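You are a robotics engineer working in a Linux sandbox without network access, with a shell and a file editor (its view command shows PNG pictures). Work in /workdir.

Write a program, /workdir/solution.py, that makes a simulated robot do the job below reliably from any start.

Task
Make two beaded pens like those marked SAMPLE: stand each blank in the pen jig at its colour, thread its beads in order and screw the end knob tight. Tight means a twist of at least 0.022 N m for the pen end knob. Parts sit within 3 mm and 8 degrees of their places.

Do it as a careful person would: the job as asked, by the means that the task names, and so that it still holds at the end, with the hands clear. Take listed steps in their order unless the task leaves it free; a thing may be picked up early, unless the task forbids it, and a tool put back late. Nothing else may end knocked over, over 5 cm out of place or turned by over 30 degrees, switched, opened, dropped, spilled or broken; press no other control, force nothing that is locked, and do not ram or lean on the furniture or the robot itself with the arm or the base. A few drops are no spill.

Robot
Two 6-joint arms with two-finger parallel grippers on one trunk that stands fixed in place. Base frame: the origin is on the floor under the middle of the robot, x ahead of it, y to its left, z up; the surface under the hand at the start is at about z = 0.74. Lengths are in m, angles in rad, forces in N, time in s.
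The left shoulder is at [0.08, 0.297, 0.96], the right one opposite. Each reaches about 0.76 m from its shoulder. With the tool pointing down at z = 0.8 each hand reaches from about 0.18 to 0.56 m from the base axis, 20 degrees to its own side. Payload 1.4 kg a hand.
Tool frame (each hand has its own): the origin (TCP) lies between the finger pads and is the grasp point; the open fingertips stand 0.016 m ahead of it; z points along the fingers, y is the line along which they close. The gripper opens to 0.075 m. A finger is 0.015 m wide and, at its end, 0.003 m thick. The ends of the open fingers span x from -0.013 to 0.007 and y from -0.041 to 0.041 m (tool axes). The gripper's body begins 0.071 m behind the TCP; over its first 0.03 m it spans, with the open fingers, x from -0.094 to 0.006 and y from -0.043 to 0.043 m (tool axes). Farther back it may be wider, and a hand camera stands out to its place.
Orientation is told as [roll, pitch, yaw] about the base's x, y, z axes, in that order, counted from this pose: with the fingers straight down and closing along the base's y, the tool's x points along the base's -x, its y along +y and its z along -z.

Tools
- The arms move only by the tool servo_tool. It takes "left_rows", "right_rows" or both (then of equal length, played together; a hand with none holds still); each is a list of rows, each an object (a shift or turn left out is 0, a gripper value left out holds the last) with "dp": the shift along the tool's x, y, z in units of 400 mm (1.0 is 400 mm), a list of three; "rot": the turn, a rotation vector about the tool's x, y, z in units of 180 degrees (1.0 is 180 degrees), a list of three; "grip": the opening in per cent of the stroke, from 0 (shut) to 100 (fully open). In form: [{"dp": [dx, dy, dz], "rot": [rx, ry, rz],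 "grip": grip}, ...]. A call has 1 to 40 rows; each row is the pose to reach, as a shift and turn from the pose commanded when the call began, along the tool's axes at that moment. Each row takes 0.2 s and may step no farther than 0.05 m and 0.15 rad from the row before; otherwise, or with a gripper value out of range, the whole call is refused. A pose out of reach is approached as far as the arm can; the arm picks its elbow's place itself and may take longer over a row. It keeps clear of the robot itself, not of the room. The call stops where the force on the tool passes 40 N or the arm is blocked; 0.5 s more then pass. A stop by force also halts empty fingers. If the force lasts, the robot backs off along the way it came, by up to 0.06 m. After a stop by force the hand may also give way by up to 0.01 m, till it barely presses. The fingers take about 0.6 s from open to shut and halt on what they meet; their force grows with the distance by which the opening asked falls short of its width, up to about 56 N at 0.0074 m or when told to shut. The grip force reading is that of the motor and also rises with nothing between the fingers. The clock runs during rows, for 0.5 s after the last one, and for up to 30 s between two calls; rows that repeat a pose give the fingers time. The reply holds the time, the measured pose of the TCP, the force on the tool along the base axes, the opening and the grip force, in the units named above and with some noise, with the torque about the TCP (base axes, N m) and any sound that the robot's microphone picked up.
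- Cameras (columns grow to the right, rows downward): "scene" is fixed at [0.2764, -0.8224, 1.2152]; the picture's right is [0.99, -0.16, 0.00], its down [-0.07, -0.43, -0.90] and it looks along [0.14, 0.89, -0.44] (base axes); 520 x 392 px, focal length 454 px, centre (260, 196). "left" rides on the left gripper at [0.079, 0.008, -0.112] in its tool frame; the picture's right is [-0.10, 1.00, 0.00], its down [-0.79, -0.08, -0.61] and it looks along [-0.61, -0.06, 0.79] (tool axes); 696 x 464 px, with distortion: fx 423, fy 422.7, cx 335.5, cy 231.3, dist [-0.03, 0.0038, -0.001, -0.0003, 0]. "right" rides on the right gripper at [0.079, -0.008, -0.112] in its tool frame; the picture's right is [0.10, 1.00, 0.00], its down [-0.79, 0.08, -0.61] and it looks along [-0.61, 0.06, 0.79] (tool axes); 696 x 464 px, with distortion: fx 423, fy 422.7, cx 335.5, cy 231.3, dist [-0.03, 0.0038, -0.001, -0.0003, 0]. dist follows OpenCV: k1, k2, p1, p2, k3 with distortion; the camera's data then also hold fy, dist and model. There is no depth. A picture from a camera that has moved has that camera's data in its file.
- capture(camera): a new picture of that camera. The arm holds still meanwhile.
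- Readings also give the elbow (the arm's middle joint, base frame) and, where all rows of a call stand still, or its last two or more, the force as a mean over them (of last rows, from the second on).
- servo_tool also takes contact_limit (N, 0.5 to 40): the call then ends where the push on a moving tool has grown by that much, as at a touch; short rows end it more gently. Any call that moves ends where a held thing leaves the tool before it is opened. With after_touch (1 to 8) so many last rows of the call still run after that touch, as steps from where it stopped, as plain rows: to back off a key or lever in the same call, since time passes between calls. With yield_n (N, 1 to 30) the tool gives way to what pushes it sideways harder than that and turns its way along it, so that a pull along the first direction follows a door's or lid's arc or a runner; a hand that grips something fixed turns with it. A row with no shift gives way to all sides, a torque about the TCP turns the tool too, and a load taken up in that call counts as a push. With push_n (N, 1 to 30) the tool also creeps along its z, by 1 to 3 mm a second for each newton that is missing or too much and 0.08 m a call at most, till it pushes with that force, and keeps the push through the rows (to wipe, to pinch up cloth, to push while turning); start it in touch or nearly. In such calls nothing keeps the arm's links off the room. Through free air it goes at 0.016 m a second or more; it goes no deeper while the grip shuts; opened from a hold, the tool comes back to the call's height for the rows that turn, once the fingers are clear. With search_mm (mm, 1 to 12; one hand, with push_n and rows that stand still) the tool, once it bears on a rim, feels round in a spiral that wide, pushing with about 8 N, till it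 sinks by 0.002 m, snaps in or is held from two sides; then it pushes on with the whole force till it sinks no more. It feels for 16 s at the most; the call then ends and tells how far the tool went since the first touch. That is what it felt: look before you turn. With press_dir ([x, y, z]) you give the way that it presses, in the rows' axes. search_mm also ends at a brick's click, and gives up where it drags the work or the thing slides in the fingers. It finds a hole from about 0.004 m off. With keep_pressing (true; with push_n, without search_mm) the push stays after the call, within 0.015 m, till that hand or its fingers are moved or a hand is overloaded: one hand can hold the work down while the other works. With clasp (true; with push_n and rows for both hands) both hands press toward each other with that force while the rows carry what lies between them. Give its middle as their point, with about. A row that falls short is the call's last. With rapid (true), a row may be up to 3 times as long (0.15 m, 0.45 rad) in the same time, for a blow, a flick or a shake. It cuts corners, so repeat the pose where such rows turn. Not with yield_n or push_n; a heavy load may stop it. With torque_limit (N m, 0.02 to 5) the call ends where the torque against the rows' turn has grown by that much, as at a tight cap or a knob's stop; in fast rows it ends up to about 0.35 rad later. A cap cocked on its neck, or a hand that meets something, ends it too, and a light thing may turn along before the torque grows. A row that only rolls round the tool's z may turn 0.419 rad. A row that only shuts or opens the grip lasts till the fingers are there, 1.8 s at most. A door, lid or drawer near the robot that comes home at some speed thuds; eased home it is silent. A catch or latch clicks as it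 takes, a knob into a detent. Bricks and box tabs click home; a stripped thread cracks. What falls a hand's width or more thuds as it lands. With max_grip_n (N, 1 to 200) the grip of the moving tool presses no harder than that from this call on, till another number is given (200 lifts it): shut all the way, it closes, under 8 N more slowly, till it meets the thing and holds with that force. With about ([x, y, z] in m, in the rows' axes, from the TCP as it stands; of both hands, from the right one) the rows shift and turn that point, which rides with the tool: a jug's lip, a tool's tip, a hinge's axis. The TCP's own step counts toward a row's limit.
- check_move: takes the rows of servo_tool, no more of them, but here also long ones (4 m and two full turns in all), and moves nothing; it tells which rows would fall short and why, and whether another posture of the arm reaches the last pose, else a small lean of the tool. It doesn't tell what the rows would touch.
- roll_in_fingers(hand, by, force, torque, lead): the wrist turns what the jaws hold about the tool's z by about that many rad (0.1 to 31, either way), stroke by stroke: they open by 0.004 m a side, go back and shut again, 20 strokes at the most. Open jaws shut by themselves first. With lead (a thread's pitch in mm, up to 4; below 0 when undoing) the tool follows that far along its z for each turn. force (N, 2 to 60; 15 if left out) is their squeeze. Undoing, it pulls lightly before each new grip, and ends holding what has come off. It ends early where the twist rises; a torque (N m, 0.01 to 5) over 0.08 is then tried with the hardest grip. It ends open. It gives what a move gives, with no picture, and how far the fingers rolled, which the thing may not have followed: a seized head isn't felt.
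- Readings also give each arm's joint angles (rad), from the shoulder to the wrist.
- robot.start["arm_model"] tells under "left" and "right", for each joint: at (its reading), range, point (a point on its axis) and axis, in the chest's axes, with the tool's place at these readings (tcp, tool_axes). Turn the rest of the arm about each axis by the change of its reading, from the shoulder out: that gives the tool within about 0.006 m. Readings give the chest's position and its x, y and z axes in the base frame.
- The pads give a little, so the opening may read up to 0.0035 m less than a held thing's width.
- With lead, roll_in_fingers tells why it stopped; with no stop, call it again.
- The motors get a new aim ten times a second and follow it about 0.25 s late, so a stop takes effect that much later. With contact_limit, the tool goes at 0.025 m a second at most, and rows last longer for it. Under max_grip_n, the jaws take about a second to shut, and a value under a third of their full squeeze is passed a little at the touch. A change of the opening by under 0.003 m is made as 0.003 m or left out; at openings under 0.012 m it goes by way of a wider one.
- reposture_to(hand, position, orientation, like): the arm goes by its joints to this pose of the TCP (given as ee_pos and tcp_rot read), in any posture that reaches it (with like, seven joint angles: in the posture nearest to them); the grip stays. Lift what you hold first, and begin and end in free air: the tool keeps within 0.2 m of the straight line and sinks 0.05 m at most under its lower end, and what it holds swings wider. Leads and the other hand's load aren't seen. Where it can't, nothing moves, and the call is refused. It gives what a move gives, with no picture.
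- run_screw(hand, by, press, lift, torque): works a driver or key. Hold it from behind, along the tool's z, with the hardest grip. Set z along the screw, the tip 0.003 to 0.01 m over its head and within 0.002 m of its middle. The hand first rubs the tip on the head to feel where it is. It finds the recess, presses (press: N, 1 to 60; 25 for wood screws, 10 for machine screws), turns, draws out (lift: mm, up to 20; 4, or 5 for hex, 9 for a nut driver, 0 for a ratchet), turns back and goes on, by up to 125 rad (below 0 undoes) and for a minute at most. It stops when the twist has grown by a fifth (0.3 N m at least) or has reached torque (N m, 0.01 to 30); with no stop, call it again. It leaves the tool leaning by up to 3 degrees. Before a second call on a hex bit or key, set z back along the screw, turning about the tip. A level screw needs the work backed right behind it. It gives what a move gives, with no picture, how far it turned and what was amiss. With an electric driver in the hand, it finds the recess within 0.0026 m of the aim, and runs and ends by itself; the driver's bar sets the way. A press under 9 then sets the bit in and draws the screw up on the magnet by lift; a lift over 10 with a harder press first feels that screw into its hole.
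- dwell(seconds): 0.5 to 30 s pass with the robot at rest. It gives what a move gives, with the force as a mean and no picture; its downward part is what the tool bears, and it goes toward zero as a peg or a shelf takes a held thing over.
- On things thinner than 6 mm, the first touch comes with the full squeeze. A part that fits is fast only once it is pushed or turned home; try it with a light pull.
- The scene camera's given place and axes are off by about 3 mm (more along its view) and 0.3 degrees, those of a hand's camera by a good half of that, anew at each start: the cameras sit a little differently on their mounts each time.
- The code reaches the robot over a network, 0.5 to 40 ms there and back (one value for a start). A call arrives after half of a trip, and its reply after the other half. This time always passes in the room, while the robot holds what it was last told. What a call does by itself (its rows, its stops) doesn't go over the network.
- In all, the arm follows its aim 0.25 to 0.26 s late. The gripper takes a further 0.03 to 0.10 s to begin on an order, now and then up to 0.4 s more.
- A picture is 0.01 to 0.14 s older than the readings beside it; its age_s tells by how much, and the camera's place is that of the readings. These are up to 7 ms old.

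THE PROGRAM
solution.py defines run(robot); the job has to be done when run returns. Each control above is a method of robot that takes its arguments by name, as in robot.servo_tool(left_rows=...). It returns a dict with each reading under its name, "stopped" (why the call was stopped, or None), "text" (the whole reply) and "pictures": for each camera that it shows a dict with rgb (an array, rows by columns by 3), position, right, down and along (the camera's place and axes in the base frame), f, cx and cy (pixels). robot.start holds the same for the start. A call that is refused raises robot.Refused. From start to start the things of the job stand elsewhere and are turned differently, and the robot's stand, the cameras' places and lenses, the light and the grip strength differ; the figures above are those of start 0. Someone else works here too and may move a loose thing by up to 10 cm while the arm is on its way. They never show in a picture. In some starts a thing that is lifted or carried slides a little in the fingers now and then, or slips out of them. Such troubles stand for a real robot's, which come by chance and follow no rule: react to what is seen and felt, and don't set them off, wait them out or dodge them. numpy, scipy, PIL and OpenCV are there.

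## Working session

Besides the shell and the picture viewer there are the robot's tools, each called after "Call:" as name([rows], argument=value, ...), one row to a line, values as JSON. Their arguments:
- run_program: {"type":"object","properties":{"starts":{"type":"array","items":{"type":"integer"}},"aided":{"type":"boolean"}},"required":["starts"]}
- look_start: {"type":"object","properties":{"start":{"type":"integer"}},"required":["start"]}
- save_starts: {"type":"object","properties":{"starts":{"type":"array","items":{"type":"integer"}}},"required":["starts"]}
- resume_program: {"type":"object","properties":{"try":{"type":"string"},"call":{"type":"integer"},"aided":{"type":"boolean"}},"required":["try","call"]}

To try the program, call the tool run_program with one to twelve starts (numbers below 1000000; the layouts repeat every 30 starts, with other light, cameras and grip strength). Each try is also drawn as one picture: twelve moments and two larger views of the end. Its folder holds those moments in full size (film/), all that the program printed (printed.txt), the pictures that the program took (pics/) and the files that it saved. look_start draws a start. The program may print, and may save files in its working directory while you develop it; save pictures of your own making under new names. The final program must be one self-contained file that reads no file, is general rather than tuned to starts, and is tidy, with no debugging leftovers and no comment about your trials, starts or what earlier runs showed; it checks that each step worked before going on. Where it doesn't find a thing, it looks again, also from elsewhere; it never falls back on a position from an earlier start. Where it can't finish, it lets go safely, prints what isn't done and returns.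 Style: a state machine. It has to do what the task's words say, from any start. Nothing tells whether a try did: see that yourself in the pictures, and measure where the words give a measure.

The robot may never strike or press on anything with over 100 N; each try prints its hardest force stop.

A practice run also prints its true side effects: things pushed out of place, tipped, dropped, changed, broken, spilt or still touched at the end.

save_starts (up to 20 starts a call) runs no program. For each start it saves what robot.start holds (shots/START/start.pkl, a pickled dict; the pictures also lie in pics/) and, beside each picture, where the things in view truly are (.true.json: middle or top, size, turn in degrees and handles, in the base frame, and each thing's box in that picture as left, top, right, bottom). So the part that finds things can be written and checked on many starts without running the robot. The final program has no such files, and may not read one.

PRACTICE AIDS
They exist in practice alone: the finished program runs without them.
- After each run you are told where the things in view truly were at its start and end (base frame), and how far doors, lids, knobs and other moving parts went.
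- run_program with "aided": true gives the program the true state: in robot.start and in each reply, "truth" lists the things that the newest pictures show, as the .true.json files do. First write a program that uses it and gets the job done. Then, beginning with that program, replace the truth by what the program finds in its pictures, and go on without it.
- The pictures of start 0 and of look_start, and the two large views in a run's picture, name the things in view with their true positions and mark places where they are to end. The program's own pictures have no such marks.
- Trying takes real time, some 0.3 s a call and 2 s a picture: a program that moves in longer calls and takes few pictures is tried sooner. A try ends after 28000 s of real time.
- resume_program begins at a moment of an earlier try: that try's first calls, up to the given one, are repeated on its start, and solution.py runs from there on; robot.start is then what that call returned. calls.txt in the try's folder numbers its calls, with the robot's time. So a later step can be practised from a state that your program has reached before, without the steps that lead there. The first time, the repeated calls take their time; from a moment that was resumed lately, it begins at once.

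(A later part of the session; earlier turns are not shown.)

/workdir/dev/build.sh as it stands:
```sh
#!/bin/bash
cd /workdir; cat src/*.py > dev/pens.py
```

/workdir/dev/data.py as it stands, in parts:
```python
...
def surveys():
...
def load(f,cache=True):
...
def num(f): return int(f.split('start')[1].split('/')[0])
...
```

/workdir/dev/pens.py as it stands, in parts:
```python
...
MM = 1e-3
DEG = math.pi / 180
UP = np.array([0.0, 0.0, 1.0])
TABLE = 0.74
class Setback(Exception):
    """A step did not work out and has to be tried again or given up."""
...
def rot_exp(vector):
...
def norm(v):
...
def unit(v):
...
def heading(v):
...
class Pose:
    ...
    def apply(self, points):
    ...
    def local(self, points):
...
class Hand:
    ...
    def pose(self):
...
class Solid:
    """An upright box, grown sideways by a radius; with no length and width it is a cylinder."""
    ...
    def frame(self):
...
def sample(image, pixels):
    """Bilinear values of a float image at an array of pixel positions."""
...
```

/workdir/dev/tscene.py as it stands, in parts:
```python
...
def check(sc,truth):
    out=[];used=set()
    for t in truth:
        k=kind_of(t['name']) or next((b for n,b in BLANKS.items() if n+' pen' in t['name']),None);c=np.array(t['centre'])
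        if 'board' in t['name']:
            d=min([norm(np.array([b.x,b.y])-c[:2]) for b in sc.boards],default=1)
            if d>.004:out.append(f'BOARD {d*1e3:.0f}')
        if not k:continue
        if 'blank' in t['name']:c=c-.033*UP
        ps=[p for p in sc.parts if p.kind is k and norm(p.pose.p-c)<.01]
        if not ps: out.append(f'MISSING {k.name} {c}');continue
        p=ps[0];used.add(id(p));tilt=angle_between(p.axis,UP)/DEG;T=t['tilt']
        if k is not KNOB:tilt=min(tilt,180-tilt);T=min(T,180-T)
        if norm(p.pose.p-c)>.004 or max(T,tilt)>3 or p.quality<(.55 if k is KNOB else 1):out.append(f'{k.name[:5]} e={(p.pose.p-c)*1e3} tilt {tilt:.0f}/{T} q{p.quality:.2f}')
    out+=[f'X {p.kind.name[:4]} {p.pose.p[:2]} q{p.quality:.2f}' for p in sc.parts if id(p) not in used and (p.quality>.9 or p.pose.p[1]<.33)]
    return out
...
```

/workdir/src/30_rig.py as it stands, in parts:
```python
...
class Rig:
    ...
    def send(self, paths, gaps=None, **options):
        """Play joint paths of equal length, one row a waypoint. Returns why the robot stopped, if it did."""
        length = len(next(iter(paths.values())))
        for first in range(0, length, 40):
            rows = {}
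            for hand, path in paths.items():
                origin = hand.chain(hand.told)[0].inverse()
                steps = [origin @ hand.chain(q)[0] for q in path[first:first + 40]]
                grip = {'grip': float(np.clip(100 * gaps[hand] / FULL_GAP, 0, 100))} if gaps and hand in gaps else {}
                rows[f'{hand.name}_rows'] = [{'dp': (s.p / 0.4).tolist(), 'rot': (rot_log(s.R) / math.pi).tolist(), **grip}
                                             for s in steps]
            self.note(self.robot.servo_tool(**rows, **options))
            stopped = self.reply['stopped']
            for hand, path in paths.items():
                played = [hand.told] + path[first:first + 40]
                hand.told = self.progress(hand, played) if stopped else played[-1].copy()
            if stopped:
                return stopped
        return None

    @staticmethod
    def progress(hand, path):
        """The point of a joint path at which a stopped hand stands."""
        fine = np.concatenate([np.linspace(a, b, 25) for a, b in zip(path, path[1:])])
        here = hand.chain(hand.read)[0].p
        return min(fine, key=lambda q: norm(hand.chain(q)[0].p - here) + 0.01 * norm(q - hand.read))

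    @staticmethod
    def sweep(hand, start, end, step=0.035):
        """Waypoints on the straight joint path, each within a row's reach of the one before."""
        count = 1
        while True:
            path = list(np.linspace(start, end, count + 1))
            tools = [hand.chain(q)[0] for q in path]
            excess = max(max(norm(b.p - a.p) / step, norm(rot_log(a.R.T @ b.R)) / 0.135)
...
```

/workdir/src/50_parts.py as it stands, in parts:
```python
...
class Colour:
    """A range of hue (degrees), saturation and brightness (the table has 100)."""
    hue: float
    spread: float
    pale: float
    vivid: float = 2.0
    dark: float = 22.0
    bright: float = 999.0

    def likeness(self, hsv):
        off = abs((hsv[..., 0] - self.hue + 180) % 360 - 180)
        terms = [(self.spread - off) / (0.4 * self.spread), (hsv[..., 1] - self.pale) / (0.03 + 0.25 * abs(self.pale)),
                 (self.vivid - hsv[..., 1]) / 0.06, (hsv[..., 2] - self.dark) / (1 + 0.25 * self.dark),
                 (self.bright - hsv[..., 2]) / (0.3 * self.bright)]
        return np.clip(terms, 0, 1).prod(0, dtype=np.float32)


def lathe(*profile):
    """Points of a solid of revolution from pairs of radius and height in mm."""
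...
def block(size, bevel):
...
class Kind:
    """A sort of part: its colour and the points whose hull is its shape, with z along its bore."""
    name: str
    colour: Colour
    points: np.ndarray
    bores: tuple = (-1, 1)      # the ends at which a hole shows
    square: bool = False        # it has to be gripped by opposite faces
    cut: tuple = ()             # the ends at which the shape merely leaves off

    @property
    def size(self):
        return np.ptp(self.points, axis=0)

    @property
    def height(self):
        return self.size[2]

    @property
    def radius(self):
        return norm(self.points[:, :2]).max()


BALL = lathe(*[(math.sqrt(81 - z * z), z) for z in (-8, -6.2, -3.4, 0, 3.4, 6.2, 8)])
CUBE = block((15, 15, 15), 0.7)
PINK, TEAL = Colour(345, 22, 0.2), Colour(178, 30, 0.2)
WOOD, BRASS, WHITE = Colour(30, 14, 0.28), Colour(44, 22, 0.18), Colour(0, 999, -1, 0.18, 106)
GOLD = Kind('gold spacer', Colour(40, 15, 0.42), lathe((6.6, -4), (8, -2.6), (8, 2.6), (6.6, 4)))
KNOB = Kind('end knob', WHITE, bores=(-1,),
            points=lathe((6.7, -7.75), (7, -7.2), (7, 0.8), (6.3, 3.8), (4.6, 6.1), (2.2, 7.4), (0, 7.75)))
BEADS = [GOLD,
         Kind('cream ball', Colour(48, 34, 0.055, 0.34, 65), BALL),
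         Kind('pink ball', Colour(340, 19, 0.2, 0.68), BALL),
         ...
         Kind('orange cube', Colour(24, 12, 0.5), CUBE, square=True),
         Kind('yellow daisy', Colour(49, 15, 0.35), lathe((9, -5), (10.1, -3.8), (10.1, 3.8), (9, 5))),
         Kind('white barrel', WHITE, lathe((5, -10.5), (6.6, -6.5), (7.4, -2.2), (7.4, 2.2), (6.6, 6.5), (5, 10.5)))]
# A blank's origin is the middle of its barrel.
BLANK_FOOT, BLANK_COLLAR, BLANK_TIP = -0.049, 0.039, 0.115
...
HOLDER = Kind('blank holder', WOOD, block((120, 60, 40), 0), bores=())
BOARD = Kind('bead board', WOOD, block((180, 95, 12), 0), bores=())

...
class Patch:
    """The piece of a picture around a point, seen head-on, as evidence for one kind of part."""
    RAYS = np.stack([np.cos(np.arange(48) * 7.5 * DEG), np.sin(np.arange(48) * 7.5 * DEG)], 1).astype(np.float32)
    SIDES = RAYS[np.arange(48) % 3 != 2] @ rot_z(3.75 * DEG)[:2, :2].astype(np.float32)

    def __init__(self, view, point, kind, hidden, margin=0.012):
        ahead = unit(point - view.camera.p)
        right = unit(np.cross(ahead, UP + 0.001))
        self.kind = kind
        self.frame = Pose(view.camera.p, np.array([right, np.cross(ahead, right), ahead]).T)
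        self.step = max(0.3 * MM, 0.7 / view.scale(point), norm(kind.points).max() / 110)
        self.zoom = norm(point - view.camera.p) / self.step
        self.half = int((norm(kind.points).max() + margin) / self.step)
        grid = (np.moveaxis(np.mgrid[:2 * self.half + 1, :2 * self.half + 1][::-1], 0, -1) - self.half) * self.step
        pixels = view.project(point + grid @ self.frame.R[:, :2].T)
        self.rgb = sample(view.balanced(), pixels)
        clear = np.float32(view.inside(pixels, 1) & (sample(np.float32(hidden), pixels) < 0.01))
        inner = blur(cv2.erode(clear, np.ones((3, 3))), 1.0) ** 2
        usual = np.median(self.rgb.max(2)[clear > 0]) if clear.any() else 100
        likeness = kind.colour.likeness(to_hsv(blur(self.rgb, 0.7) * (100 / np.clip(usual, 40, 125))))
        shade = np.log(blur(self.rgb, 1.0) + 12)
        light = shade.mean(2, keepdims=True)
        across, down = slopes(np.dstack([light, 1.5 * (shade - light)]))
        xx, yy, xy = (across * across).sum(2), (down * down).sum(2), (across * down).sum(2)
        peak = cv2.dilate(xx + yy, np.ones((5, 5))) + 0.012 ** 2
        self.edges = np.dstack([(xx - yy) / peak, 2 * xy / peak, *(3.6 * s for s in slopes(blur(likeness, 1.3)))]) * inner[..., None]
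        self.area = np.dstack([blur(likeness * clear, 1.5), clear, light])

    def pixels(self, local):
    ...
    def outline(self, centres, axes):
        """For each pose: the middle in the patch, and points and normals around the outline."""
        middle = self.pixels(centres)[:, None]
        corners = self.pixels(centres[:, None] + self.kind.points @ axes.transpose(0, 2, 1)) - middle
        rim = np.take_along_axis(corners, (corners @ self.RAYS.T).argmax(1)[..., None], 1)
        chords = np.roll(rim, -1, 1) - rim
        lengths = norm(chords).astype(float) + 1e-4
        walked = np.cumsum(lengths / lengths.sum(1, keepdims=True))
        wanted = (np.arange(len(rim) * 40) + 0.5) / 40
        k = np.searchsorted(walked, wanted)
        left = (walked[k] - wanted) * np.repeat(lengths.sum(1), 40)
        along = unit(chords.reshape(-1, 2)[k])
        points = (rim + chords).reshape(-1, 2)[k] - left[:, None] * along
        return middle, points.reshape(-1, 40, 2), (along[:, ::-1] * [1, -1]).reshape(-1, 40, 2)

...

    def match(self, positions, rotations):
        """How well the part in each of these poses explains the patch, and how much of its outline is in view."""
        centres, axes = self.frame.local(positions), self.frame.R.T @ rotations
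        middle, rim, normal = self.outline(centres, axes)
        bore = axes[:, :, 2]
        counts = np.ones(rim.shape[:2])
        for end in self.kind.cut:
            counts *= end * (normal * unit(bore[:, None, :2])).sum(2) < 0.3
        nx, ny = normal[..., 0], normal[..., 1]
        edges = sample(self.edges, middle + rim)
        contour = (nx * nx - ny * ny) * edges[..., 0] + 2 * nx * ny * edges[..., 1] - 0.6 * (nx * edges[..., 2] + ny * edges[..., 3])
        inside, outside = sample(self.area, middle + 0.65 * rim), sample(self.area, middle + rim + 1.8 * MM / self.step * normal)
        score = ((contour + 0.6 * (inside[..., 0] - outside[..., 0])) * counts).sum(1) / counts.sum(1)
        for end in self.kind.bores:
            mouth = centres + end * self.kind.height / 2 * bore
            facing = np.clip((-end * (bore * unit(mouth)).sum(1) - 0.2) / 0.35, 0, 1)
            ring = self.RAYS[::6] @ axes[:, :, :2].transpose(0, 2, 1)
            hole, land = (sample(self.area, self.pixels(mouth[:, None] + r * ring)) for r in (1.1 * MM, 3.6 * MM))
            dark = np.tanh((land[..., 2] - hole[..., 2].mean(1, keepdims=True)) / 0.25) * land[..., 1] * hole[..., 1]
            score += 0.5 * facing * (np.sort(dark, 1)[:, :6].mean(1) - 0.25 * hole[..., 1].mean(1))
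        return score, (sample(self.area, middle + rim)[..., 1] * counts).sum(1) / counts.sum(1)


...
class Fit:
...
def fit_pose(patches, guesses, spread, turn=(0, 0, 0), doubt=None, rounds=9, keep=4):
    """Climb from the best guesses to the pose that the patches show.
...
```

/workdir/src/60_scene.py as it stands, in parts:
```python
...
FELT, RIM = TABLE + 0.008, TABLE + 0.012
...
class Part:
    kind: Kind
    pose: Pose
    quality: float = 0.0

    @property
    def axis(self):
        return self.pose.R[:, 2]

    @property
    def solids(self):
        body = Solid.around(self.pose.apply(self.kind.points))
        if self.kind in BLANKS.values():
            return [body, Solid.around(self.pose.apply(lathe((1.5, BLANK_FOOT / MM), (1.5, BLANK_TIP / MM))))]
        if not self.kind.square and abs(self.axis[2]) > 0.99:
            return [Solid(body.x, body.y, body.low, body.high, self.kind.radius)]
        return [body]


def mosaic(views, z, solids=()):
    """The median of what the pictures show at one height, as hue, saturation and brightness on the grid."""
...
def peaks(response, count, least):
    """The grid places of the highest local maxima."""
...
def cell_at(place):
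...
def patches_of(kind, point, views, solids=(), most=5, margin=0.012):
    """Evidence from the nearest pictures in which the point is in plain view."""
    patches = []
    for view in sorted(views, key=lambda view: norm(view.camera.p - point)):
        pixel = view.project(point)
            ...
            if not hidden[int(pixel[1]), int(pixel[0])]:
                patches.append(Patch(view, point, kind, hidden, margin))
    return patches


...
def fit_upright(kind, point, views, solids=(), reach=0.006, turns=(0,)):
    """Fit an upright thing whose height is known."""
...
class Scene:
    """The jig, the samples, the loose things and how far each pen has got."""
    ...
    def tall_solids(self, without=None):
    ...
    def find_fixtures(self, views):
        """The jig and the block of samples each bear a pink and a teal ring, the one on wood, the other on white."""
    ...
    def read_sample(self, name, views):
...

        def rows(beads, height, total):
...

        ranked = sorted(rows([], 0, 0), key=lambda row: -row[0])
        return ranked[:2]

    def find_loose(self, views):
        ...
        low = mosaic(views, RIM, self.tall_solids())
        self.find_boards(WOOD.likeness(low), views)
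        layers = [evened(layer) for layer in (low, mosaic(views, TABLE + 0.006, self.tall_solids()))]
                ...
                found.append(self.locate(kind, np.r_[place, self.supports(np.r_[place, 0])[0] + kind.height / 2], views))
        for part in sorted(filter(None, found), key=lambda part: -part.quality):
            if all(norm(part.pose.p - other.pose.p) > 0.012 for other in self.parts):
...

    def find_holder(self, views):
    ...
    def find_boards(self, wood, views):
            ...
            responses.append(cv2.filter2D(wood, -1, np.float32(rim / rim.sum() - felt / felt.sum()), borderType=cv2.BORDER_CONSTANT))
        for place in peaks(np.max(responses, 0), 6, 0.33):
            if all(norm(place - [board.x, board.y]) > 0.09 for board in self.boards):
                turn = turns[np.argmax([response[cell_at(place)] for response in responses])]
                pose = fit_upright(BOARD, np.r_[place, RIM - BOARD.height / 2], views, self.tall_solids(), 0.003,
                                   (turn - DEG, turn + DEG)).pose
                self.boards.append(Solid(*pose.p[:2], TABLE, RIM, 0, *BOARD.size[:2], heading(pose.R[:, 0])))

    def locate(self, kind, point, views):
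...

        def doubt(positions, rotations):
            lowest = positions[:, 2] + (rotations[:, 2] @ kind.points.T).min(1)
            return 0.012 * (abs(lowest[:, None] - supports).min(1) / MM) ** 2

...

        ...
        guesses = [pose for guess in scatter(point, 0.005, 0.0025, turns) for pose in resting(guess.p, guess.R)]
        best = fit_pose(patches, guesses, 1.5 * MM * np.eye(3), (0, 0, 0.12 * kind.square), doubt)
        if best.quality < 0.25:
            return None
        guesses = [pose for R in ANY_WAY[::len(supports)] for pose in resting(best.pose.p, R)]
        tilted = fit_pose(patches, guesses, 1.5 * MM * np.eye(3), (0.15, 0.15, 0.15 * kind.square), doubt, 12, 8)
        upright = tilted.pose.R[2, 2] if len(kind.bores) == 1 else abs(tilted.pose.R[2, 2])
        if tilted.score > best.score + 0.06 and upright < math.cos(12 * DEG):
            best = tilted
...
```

View /workdir/tmp/a.png

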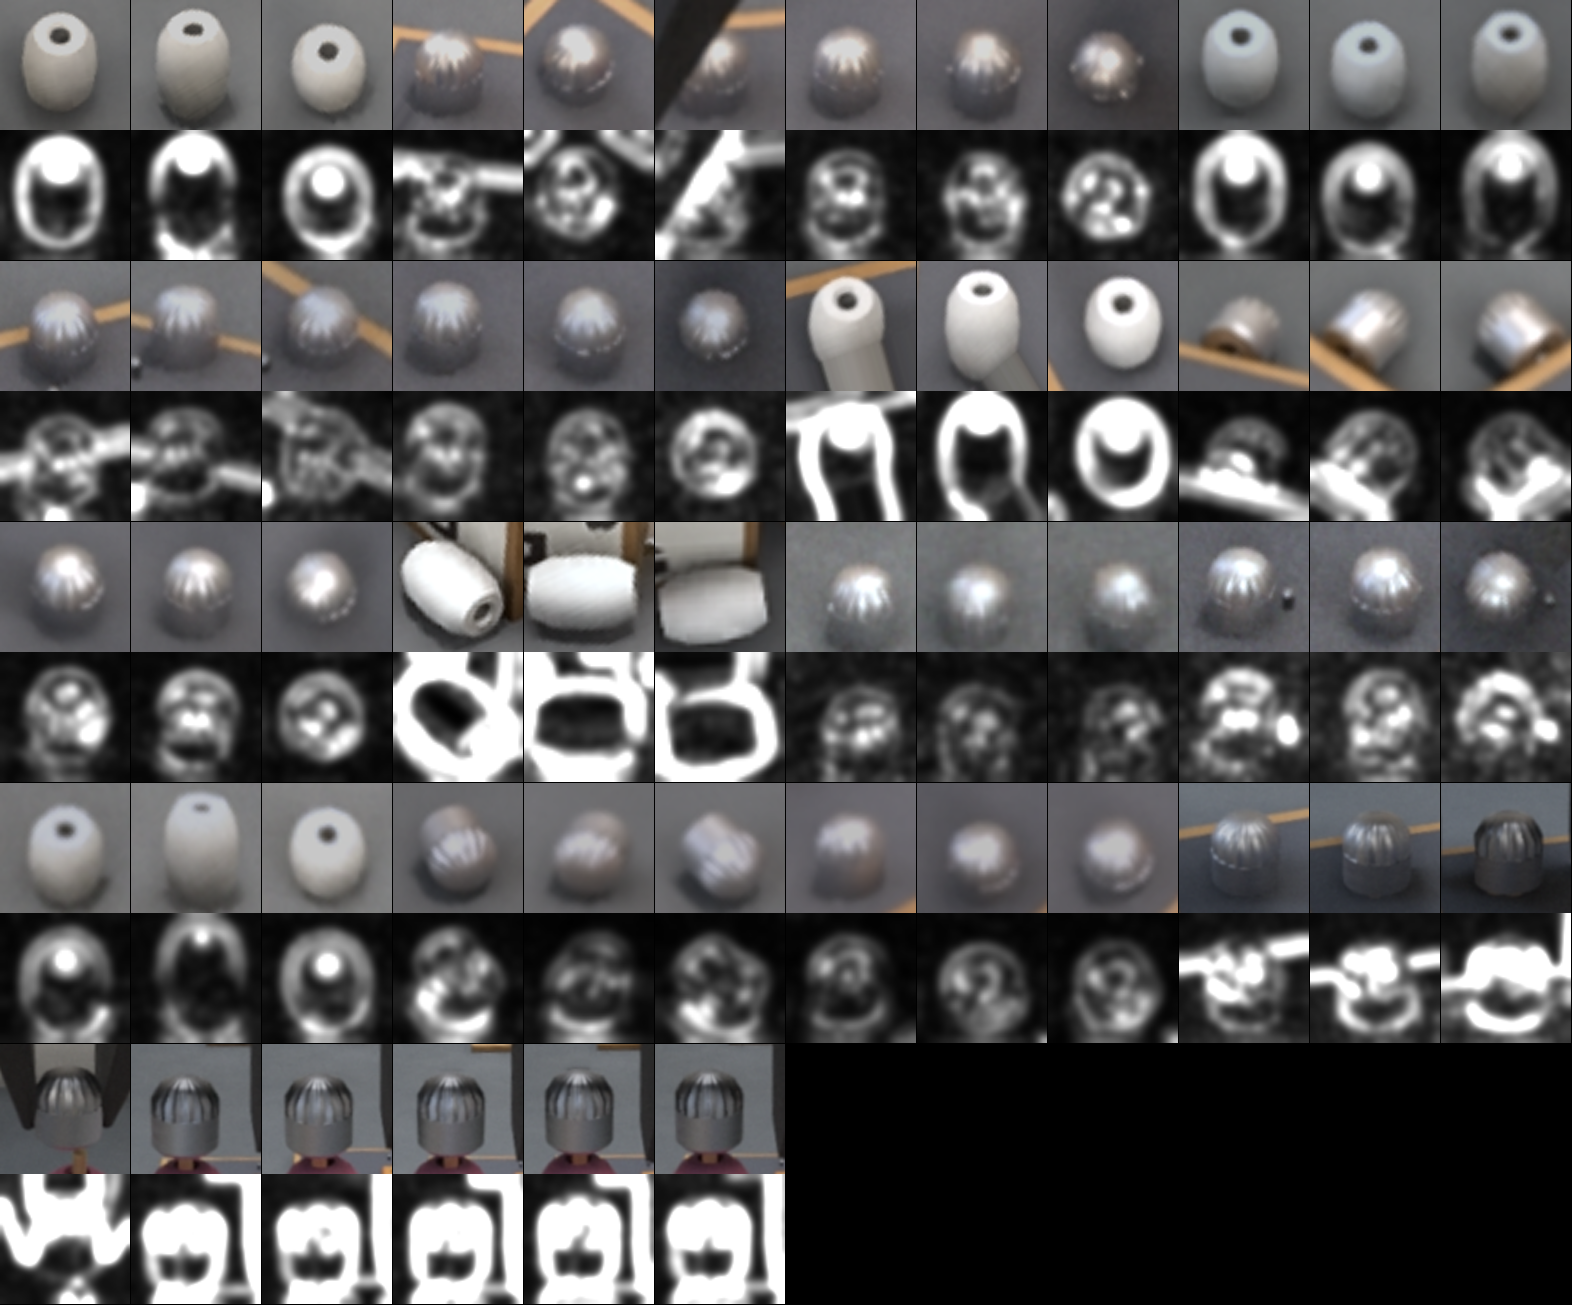

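```bash
cd /workdir; python - <<'E'
p='src/50_parts.py';s=open(p).read()
s=s.replace('''    bright: float = 999.0
''','''    bright: float = 999.0
    bleaches: bool = False      # in strong light it shows as white
''')
s=s.replace('''        return np.clip(terms, 0, 1).prod(0, dtype=np.float32)
''','''        glare = [(hsv[..., 2] - 135) / 30, (0.2 - hsv[..., 1]) / 0.06]
        return np.maximum(np.clip(terms, 0, 1).prod(0), self.bleaches * np.clip(glare, 0, 1).prod(0)).astype(np.float32)
''')
s=s.replace("Colour(48, 34, 0.055, 0.34, 65)","Colour(48, 34, 0.055, 0.34, 65, bleaches=True)").replace("Colour(49, 15, 0.35)","Colour(52, 19, 0.24)")
s=s.replace('''    @property
    def radius(self):
        return norm(self.points[:, :2]).max()
''','''    @property
    def radius(self):
        return norm(self.points[:, :2]).max()

    def unsteadiness(self, rotations):
        """From 0 where the part lies on a face or on its side to 1 where it needs something to lean on."""
        up = rotations[:, 2]
        steady = (up ** 4).sum(1) if self.square else up[:, 2] ** 4 + (1 - up[:, 2] ** 2) ** 2
        upside_down = np.maximum(-up[:, 2] - 0.2, 0) * (len(self.bores) == 1)
        return np.sqrt(np.maximum(2 - 2 * steady, 0)) * (self.points is not BALL) + 10 * upside_down
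''')
s+='''

def forgiving(patches, fit):
    """The same fit, judged with each picture allowed to be a little off."""
    offsets = np.array([(u, v, 0) for u in np.linspace(-2, 2, 9) for v in np.linspace(-2, 2, 9)])
    gains = []
    for patch in patches:
        score = patch.match(fit.pose.p + MM * offsets @ patch.frame.R.T, np.tile(fit.pose.R, (len(offsets), 1, 1)))[0]
        gains.append((score - 0.02 * norm(offsets) ** 2).max() - score[len(offsets) // 2])
    return Fit(fit.pose, fit.score + np.mean(gains), fit.quality + np.mean(gains) / max(fit.seen, 0.35), fit.seen)
'''
open(p,'w').write(s)
p='src/60_scene.py';s=open(p).read()
s=s.replace("self.find_boards(WOOD.likeness(low), views)","self.find_boards(BOARD.colour.likeness(low), views)")
s=s.replace("key=lambda part: -part.quality):","key=lambda part: 0.5 * (part.kind is KNOB) - part.quality):")
s=s.replace("return 0.012 * (abs(lowest[:, None] - supports).min(1) / MM) ** 2","return (0.012 * (abs(lowest[:, None] - supports).min(1) / MM) ** 2\n                    + (0.2 if len(supports) == 1 else 0.08) * kind.unsteadiness(rotations))")
s=s.replace("best = fit_pose(patches, guesses, 1.5 * MM * np.eye(3), (0, 0, 0.12 * kind.square), doubt)","best = forgiving(patches, fit_pose(patches, guesses, 1.5 * MM * np.eye(3), (0, 0, 0.12 * kind.square), doubt))")
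s=s.replace("if best.quality < 0.25:","if best.quality < 0.4:")
s=s.replace("tilted = fit_pose(patches, guesses, 1.5 * MM * np.eye(3), (0.15, 0.15, 0.15 * kind.square), doubt, 12, 8)","turn = (0.15, 0.15, 0.15 * kind.square)\n        tilted = forgiving(patches, fit_pose(patches, guesses, 1.5 * MM * np.eye(3), turn, doubt, 12, 8))")
s=s.replace("tilted.score > best.score + 0.06 and","tilted.score > best.score + 0.03 and")
open(p,'w').write(s)
p='src/50_parts.py';s=open(p).read()
s=s.replace("BOARD = Kind('bead board', WOOD,","BOARD = Kind('bead board', Colour(36, 24, 0.16),")
open(p,'w').write(s)
p='dev/tscene.py';s=open(p).read()
s=s.replace("(.55 if k is KNOB else 1)","(.75 if k is KNOB else 1.25)").replace("(p.quality>.9 or","(p.quality>1 or")
open(p,'w').write(s)
E
sh dev/build.sh; (python dev/tscene.py 0 1 2 5 8 10 > tmp/o1.txt &  python dev/tscene.py 11 16 17 18 22 28 > tmp/o2.txt; wait); cut -c1-600 tmp/o1.txt tmp/o2.txt | sed 's/hole gap.*)\] //'
```

```text
0 t 2.5 2.3 25.2 3 ['teal  e=[ 0.79  0.99 -0.21] tilt 0/0 q1.09', 'MISSING white barrel [ 0.39 -0.19  0.75]', 'X crea [ 0.39 -0.19] q1.39', 'X gold [0.57 0.46] q1.05']
1 t 2.1 2.3 24.6 2 ['pink  e=[ 0.32 -2.1   0.69] tilt 0/0 q1.05', 'cream e=[-0.33  0.35  0.02] tilt 32/38 q2.10', 'teal  e=[ 1.06 -2.15  0.24] tilt 0/0 q1.06', 'end k e=[-1.68  0.5  -0.33] tilt 0/0 q0.73', 'X end  [ 0.49 -0.01] q0.64']
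2 t 2.1 2.3 25.3 3 ['purpl e=[-1.36  2.08 -0.56] tilt 39/40 q1.60', 'X end  [ 0.64 -0.34] q0.69']
5 t 1.6 2.4 24.5 2 ['red b e=[0.28 0.6  0.51] tilt 87/90 q1.18', 'white e=[0.72 0.99 0.2 ] tilt 0/0 q1.23', 'X end  [ 0.49 -0.17] q0.49']
8 t 1.7 2.4 27.0 2 ['cream e=[-0.77 -1.2  -1.84] tilt 53/59 q2.08', 'teal  e=[ 1.72  0.17 -0.47] tilt 0/0 q1.02', 'yello e=[-2.23 -2.02 -2.71] tilt 0/0 q1.90', 'end k e=[0.82 1.19 0.78] tilt 0/0 q0.74', 'X whit [ 0.64 -0.34] q0.72']
10 t 2.8 2.6 22.0 3 ['pink  e=[-0.77 -0.26 -1.3 ] tilt 0/0 q1.20', 'teal  e=[-0.2  -0.13 -0.98] tilt 0/0 q1.18', 'MISSING end knob [0.49 0.22 0.75]', 'X whit [0.49 0.22] q0.86']
11 t 2.9 2.2 24.8 3 ['pink  e=[-1.09 -0.3  -0.02] tilt 0/0 q1.13', 'cream e=[-1.06  0.11 -1.6 ] tilt 80/80 q1.85', 'red b e=[-1.71 -0.26  1.48] tilt 88/90 q1.55', 'teal  e=[ 0.9  -1.55 -0.69] tilt 0/0 q1.00', 'X end  [ 0.71 -0.26] q1.18', 'X end  [ 0.64 -0.13] q0.57']
16 t 2.4 2.3 24.0 2 ['white e=[-0.78 -0.77 -1.85] tilt 0/0 q1.18', 'gold  e=[-0.01 -0.05  0.83] tilt 56/58 q1.36']
17 t 1.4 1.9 23.7 3 ['teal  e=[ 0.54 -1.77 -0.51] tilt 0/0 q1.18', 'purpl e=[-0.89 -1.39  0.05] tilt 90/90 q1.56', 'white e=[-1.82 -2.01  2.95] tilt 0/0 q1.83', 'X yell [0.6  0.29] q0.74', 'X yell [0.58 0.29] q0.72', 'X end  [0.7  0.32] q0.54']
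18 t 1.6 2.4 24.2 2 ['gold  e=[-2.84  1.14 -2.37] tilt 0/29 q1.41', 'teal  e=[-2.11  1.56 -0.55] tilt 0/0 q1.09', 'white e=[-1.57  1.2   0.11] tilt 90/85 q1.52', 'end k e=[-3.87  1.25 -1.12] tilt 0/0 q0.75', 'X end  [ 0.63 -0.34] q0.70']
22 t 1.6 2.4 25.1 4 ['teal  e=[-1.86  0.55  0.81] tilt 0/0 q1.23', 'end k e=[-0.25  1.16  8.23] tilt 0/90 q0.78', 'X end  [ 0.64 -0.18] q0.47']
28 t 1.4 1.9 23.4 3 ['end k e=[-0.46 -0.15 -1.39] tilt 90/90 q1.02', 'X gold [0.58 0.29] q0.70', 'X end  [0.7  0.32] q0.66']
```

```bash
cd /workdir; grep -rhoE "(stopped|contact|touch|torque|blocked|the push|The push)[^\[]{20,260}" runs/0*/printed.txt | sed 's/[0-9.]\+/N/g' | sort | uniq -c | sort -rn | head -12; ls shots | tr '\n' ' '; ls shots/0 shots/0/pics; python - <<'E'
import json,glob
f=sorted(glob.glob('/workdir/shots/3/pics/*true.json'))
for g in f:
    t=json.load(open(g));t=t if isinstance(t,list) else t.get('things',t)
    print(g,len(t))
print(json.dumps(t[:3])[:900]);print([x['name'] for x in t])
E
```

```text
      5 stopped in row N (left hand): the torque grew by the amount asked; the commanded pose is now the measured one 
      4 stopped in row N (right hand): the force on the tool changed by as much as was asked; the commanded pose now lies on the row's line, as far along as the tool got 
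      1 stopped', 'text', 'taken', 'pictures'])
      1 stopped in row N (left hand): the force on the tool changed by as much as was asked; the commanded pose now lies on the row's line, as far along as the tool got 
      1 stopped in row N (left hand): the force on the tool changed by as much as was asked; the commanded pose now lies on the row's line, as far along as the tool got
0 1 10 11 12 13 14 15 16 17 18 19 2 20 21 22 23 24 25 26 27 28 29 3 4 5 6 7 8 9 shots/0:
pics
start.pkl

shots/0/pics:
000_left.json
000_left.png
000_left.true.json
000_right.json
000_right.png
000_right.true.json
000_scene.json
000_scene.png
000_scene.true.json
/workdir/shots/3/pics/000_left.true.json 16
/workdir/shots/3/pics/000_right.true.json 16
/workdir/shots/3/pics/000_scene.true.json 16
[{"name": "pink pen blank", "centre": [0.666, 0.026, 0.827], "size": [0.012, 0.012, 0.164], "yaw": -75.0, "tilt": 0, "foot_top_z": [0.745, 0.909], "box": [269, 109, 275, 147]}, {"name": "cream ball bead", "centre": [0.389, -0.317, 0.756], "size": [0.018, 0.018, 0.016], "yaw": -106.0, "tilt": 0, "foot_top_z": [0.748, 0.764], "box": [334, 341, 344, 351]}, {"name": "gold spacer bead", "centre": [0.53, -0.37, 0.744], "size": [0.016, 0.016, 0.008], "yaw": -114.0, "tilt": 0, "foot_top_z": [0.74, 0.748], "box": [394, 298, 403, 307]}]
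['pink pen blank', 'cream ball bead', 'gold spacer bead', 'red book bead', 'gold spacer bead', 'pink ball bead', 'teal pen blank', 'purple cube bead', 'yellow daisy bead', 'white barrel bead', 'gold spacer bead', 'green ball bead', 'pen end knob', 'pen end knob', 'blue ball bead', 'bead board']
```

```bash
cd /workdir; python - <<'E'
p='src/50_parts.py';s=open(p).read()
s=s.replace('''    cut: tuple = ()             # the ends at which the shape merely leaves off
''','''    cut: tuple = ()             # the ends at which the shape merely leaves off
    ribbed: bool = False        # it has a ribbed dome
''')
s=s.replace('''    @property
    def height(self):
        return self.size[2]
''','''    @property
    def middle(self):
        return self.points.min(0) + self.size / 2

    @property
    def height(self):
        return self.size[2]
''')
s=s.replace("KNOB = Kind('end knob', WHITE, bores=(-1,),","KNOB = Kind('end knob', WHITE, bores=(-1,), ribbed=True,")
a=s.index("BEADS = [GOLD,");b=s.index("# A blank's origin")
s=s[:a]+'''CREAM = Kind('cream ball', Colour(48, 34, 0.055, 0.34, 65, bleaches=True), BALL)
DAISY = Kind('yellow daisy', Colour(52, 19, 0.24), lathe((9, -5), (10.1, -3.8), (10.1, 3.8), (9, 5)))
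BARREL = Kind('white barrel', WHITE, lathe((5, -10.5), (6.6, -6.5), (7.4, -2.2), (7.4, 2.2), (6.6, 6.5), (5, 10.5)))
BEADS = [GOLD, CREAM, DAISY, BARREL,
         Kind('pink ball', Colour(340, 19, 0.2, 0.68), BALL),
         Kind('green ball', Colour(116, 36, 0.2), BALL),
         Kind('blue ball', Colour(218, 24, 0.3), BALL),
         Kind('red book', Colour(0, 14, 0.48), block((18, 12, 22), 0.3), square=True),
         Kind('purple cube', Colour(270, 26, 0.26), CUBE, square=True),
         Kind('orange cube', Colour(24, 12, 0.5), CUBE, square=True)]
LOOKALIKES = [(CREAM, BARREL, KNOB), (GOLD, DAISY)]
'''+s[b:]
s=s.replace('''    """The piece of a picture around a point, seen head-on, as evidence for one kind of part."""''','''    """The piece of a picture where a part is expected, seen head-on, as evidence for that kind of part."""''')
s=s.replace('''    def __init__(self, view, point, kind, hidden, margin=0.012):
        ahead = unit(point - view.camera.p)
        right = unit(np.cross(ahead, UP + 0.001))
        self.kind = kind
''','''    def __init__(self, view, pose, kind, hidden, margin=0.012):
        self.kind, self.middle = kind, kind.middle
        self.points = kind.points - self.middle
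        point = pose.apply(self.middle)
        ahead = unit(point - view.camera.p)
        right = unit(np.cross(ahead, UP + 0.001))
''')
s=s.replace("norm(kind.points).max() / 110","norm(self.points).max() / 110").replace("int((norm(kind.points).max() + margin)","int((norm(self.points).max() + margin)")
s=s.replace("corners = self.pixels(centres[:, None] + self.kind.points @","corners = self.pixels(centres[:, None] + self.points @")
s=s.replace("centres, axes = self.frame.local(positions), self.frame.R.T @ rotations\n        middle, rim","centres, axes = self.frame.local(positions + rotations @ self.middle), self.frame.R.T @ rotations\n        middle, rim")
a=s.index("        nx, ny = normal[..., 0], normal[..., 1]");b=s.index("        inside, outside = sample(")
s=s[:a]+'''        edges = sample(self.edges, middle + rim)
        contour = self.across(edges, normal) - 0.6 * (normal * edges[..., 2:]).sum(2)
'''+s[b:]
s=s.replace('''    def match(self, positions, rotations):''','''    @staticmethod
    def across(edges, normal):
        """From 1 where an edge in the picture runs across the normal to -1 where it runs along it."""
        x, y = normal[..., 0], normal[..., 1]
        return (x * x - y * y) * edges[..., 0] + 2 * x * y * edges[..., 1]

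    def match(self, positions, rotations):''')
s=s.replace('''        return score, (sample(self.area''','''        if self.kind.ribbed:
            ring = self.RAYS[::2] @ axes[:, :, :2].transpose(0, 2, 1)
            dome = centres[:, None] + 6.2 * MM * ring + 3.4 * MM * bore[:, None]
            facing = np.maximum(-((0.9 * ring + 0.44 * bore[:, None]) * unit(dome)).sum(2) - 0.25, 0)
            ribs = unit((0.9 * bore[:, None] - 0.44 * ring)[..., :2])
            score -= (self.across(sample(self.edges, self.pixels(dome)), ribs) * facing).sum(1) / (facing.sum(1) + 1)
        return score, (sample(self.area''')
s+='''

def track(patches, prior, reach, turn=(0, 0, 0), trust=0.25):
    """Fit a pose that is expected within reach of prior and within these turns about its own axes."""
    noise = np.random.default_rng(1).normal(size=(400, 6)) * np.linspace(0, 1, 400)[:, None]
    guesses = [Pose(prior.p + n[:3] * reach / 2, prior.R @ rot_exp(n[3:] * turn)) for n in noise]

    def doubt(positions, rotations):
        shift = norm(positions - prior.p) / (3 * MM)
        twist = np.maximum(3 - np.einsum('nij,ij->n', rotations, prior.R), 0) / (10 * DEG) ** 2
        return trust * (np.log1p(shift ** 2 / 2) + 0.6 * np.log1p(twist / 2))

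    return fit_pose(patches, guesses, 1.5 * MM * np.eye(3), np.minimum(turn, 0.1), doubt, 11)
'''
s=s.replace("WOOD, BRASS, WHITE = Colour(30, 14, 0.28), Colour(44, 22, 0.18), Colour(0, 999, -1, 0.18, 106)",
"WOOD, BRASS = Colour(30, 14, 0.28), Colour(44, 22, 0.16)\nWHITE, BLACK = Colour(0, 999, -1, 0.18, 106), Colour(0, 999, -1, dark=0, bright=70)")
open(p,'w').write(s)

p='src/60_scene.py';s=open(p).read()
s=s.replace("patches.append(Patch(view, point, kind, hidden, margin))","patches.append(Patch(view, Pose(point, np.eye(3)), kind, hidden, margin))")
s=s.replace('''    quality: float = 0.0

    @property
    def axis''','''    quality: float = 0.0
    checked: bool = False       # a hand has had a close look at it

    @property
    def axis''')
s=s.replace('''        ranked = sorted(rows([], 0, 0), key=lambda row: -row[0])
        return ranked[:2]
''','''        merit, beads = max(rows([], 0, 0), key=lambda row: row[0])
        if merit < 0.25:
            raise Setback(f'the {name} sample is not seen clearly')
        return beads
''')
s=s.replace('''                self.boards.append(Solid(*pose.p[:2], TABLE, RIM, 0, *BOARD.size[:2], heading(pose.R[:, 0])))''','''                self.boards.append(Solid(*fit.pose.p[:2], TABLE, RIM, 0, *BOARD.size[:2], heading(fit.pose.R[:, 0])))
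                print('board', place, np.max(responses, 0)[cell_at(place)], fit.quality)''')
s=s.replace('''                pose = fit_upright(BOARD, np.r_[place, RIM - BOARD.height / 2], views, self.tall_solids(), 0.003,
                                   (turn - DEG, turn + DEG)).pose''','''                fit = fit_upright(BOARD, np.r_[place, RIM - BOARD.height / 2], views, self.tall_solids(), 0.003,
                                  (turn - DEG, turn + DEG))''')
open(p,'w').write(s)
p='src/30_rig.py';s=open(p).read()
s=s.replace('''                hand.told = self.progress(hand, played) if stopped else played[-1].copy()
''','''                if not stopped:
                    hand.told = played[-1].copy()
                else:
                    hand.told = hand.read.copy() if 'measured' in stopped else self.progress(hand, played)
''')
open(p,'w').write(s)
E
sh dev/build.sh; cat > tmp/t9.py <<'E'
import sys;sys.path.insert(0,'/workdir/dev')
from data import *
for f in surveys():
    hands,views,truth=load(f);sc=Scene();sc.find_fixtures(views);sc.find_holder(views);print(num(f),[t['centre'][:2] for t in truth if 'board' in t['name']],[round(float(p.quality),2) for p in sc.parts]);sc.find_boards(BOARD.colour.likeness(mosaic(views,RIM,sc.tall_solids())),views)
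E
python tmp/t9.py | sed -E 's/(\.[0-9]{2})[0-9]+/\1/g' | tr '\n' ' ' | sed 's/ \([0-9]\+ \[\[\)/\n\1/g'
```

```text
0 [[0.40, 0.17], [0.48, -0.25]] [1.24, 0.98] board [ 0.48 -0.25] 0.67 0.74 board [0.4  0.17] 0.67 0.71 board [ 0.39 -0.26] 0.33 0.31
1 [[0.38, -0.21], [0.41, 0.11]] [0.96, 0.96] board [0.41 0.11] 0.71 0.68 board [ 0.38 -0.21] 0.70 0.85
2 [[0.46, 0.14], [0.40, -0.32]] [1.25, 1.25] board [ 0.4  -0.33] 0.78 0.90 board [0.46 0.15] 0.59 0.66 board [ 0.33 -0.38] 0.33 0.29
5 [[0.42, 0.14], [0.48, -0.3]] [1.33, 1.16] board [0.42 0.15] 0.75 0.73 board [ 0.48 -0.3 ] 0.49 0.57
8 [[0.42, -0.25], [0.51, 0.14]] [1.24, 0.92] board [ 0.42 -0.26] 0.72 0.92 board [0.51 0.15] 0.56 0.73
10 [[0.42, 0.18], [0.39, -0.27]] [1.1, 1.07] board [ 0.39 -0.28] 0.75 0.91 board [0.42 0.19] 0.74 0.78 board [0.33 0.21] 0.33 0.23
11 [[0.37, 0.16], [0.42, -0.23]] [1.02, 0.93] board [0.37 0.16] 0.76 0.93 board [ 0.42 -0.24] 0.58 0.79 board [0.28 0.15] 0.33 0.27
16 [[0.43, 0.19], [0.34, -0.24]] [1.35, 1.26] board [ 0.35 -0.25] 0.77 0.89 board [0.43 0.19] 0.57 0.63
17 [[0.42, 0.10], [0.48, -0.35]] [1.16, 1.08] board [ 0.48 -0.35] 0.74 0.72 board [0.42 0.11] 0.59 0.82 board [ 0.39 -0.35] 0.33 0.33
18 [[0.43, 0.16], [0.47, -0.29]] [1.16, 0.99] board [0.43 0.16] 0.70 0.81 board [ 0.46 -0.29] 0.59 0.58
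22 [[0.42, 0.15]] [1.15, 1.21] board [0.42 0.15] 0.68 0.85 board [ 0.5  -0.35] 0.66 0.58 board [0.5 0.2] 0.34 0.15 board [ 0.41 -0.34] 0.33 0.28
28 [[0.41, -0.32]] [1.27, 1.19] board [ 0.41 -0.32] 0.78 0.85 board [0.48 0.1 ] 0.60 0.74 board [ 0.32 -0.33] 0.33 0.36 
```

```bash
cd /workdir; python - <<'E'
p='src/60_scene.py';s=open(p).read()
s=s.replace("""
                print('board', place, np.max(responses, 0)[cell_at(place)], fit.quality)""","").replace("peaks(np.max(responses, 0), 6, 0.33)","peaks(np.max(responses, 0), 6, 0.41)")
open(p,'w').write(s)
E
sed -n '/def find_loose/,$p' src/60_scene.py
```

```text
    def find_loose(self, views):
        """Make the list of loose things anew."""
        self.holder, self.boards, self.clutter, self.parts = [], [], [], []
        self.find_holder(views)
        low = mosaic(views, RIM, self.tall_solids())
        self.find_boards(BOARD.colour.likeness(low), views)
        layers = [evened(layer) for layer in (low, mosaic(views, TABLE + 0.006, self.tall_solids()))]
        found = []
        for kind in BEADS + [KNOB]:
            response = np.max([blobs(kind.colour.likeness(layer)) for layer in layers], 0)
            for place in peaks(response, 18 if kind in (GOLD, KNOB) else 10, 0.18):
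                found.append(self.locate(kind, np.r_[place, self.supports(np.r_[place, 0])[0] + kind.height / 2], views))
        for part in sorted(filter(None, found), key=lambda part: 0.5 * (part.kind is KNOB) - part.quality):
            if all(norm(part.pose.p - other.pose.p) > 0.012 for other in self.parts):
                self.parts.append(part)
        known = footprint(self.tall_solids() + self.boards + [s for part in self.parts for s in part.solids], 0.008)
        odd = (low[..., 2] > 0) & ~known & ((low[..., 1] > 0.25) | (abs(low[..., 2] - 105) > 60))
        odd = cv2.morphologyEx(cv2.morphologyEx(np.uint8(odd), cv2.MORPH_CLOSE, np.ones((3, 3))), cv2.MORPH_OPEN, np.ones((4, 4)))
        labels, count = ndimage.label(odd)
        for label in range(1, count + 1):
            solid = Solid.around(np.c_[GRID[labels == label], np.full((labels == label).sum(), TABLE)])
            solid.high += 0.026 if min(solid.length, solid.width) < 0.045 else 0.15
            self.clutter.append(solid)

    def find_holder(self, views):
        wood = WOOD.likeness(mosaic(views, HOLDER_TOP)) * ~footprint(self.fixtures, 0.008)
        for place in peaks(blur(wood, 10), 1, 0.45):
            holder = fit_upright(HOLDER, np.r_[place, HOLDER_TOP - HOLDER.height / 2], views, self.tall_solids(),
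                                 0.021, np.arange(0, 180, 9) * DEG).pose
            self.holder = [Solid(*holder.p[:2], TABLE, HOLDER_TOP, 0, *HOLDER.size[:2], heading(holder.R[:, 0]))]
            for kind in (kind for name, kind in BLANKS.items() if name not in self.pens):
                fits = [fit_upright(stub(kind), np.r_[holder.apply([x, 0, 0])[:2], STANDING - MM], views, reach=0.009)
                        for x in (-0.03, 0.03)]
                best = max(fits, key=lambda fit: fit.quality)
                if best.quality > 0.7:
                    self.parts.append(Part(kind, best.pose, best.quality))

    def find_boards(self, wood, views):
        offsets = np.moveaxis(np.mgrid[-56:57, -56:57], 0, -1) * CELL
        turns = np.arange(0, 180, 2) * DEG
        responses = []
        for turn in turns:
            inside = (BOARD.size[:2] / 2 - abs(offsets @ rot_z(turn)[:2, :2])).min(-1)
            rim, felt = abs(inside - 2 * MM) < 3 * MM, inside > 8 * MM
            responses.append(cv2.filter2D(wood, -1, np.float32(rim / rim.sum() - felt / felt.sum()), borderType=cv2.BORDER_CONSTANT))
        for place in peaks(np.max(responses, 0), 6, 0.41):
            if all(norm(place - [board.x, board.y]) > 0.09 for board in self.boards):
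                turn = turns[np.argmax([response[cell_at(place)] for response in responses])]
                fit = fit_upright(BOARD, np.r_[place, RIM - BOARD.height / 2], views, self.tall_solids(), 0.003,
                                  (turn - DEG, turn + DEG))
                self.boards.append(Solid(*fit.pose.p[:2], TABLE, RIM, 0, *BOARD.size[:2], heading(fit.pose.R[:, 0])))

    def locate(self, kind, point, views):
        """The part of this kind that rests near a point, however it lies; None if the pictures show none."""
        patches = patches_of(kind, point, views, self.tall_solids())
        if not patches:
            return None
        supports = self.supports(point)

        def doubt(positions, rotations):
            lowest = positions[:, 2] + (rotations[:, 2] @ kind.points.T).min(1)
            return (0.012 * (abs(lowest[:, None] - supports).min(1) / MM) ** 2
                    + (0.2 if len(supports) == 1 else 0.08) * kind.unsteadiness(rotations))

        def resting(place, R):
            return [Pose(np.r_[place[:2], support - (kind.points @ R[2]).min()], R) for support in supports]

        turns = np.arange(0, 180, 15) * DEG if kind.square else (0,)
        guesses = [pose for guess in scatter(point, 0.005, 0.0025, turns) for pose in resting(guess.p, guess.R)]
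        best = forgiving(patches, fit_pose(patches, guesses, 1.5 * MM * np.eye(3), (0, 0, 0.12 * kind.square), doubt))
        if best.quality < 0.4:
            return None
        guesses = [pose for R in ANY_WAY[::len(supports)] for pose in resting(best.pose.p, R)]
        turn = (0.15, 0.15, 0.15 * kind.square)
        tilted = forgiving(patches, fit_pose(patches, guesses, 1.5 * MM * np.eye(3), turn, doubt, 12, 8))
        upright = tilted.pose.R[2, 2] if len(kind.bores) == 1 else abs(tilted.pose.R[2, 2])
        if tilted.score > best.score + 0.03 and upright < math.cos(12 * DEG):
            best = tilted
        return Part(kind, best.pose, best.quality) if best.quality > (0.45 if kind is KNOB else 0.7) else None
```

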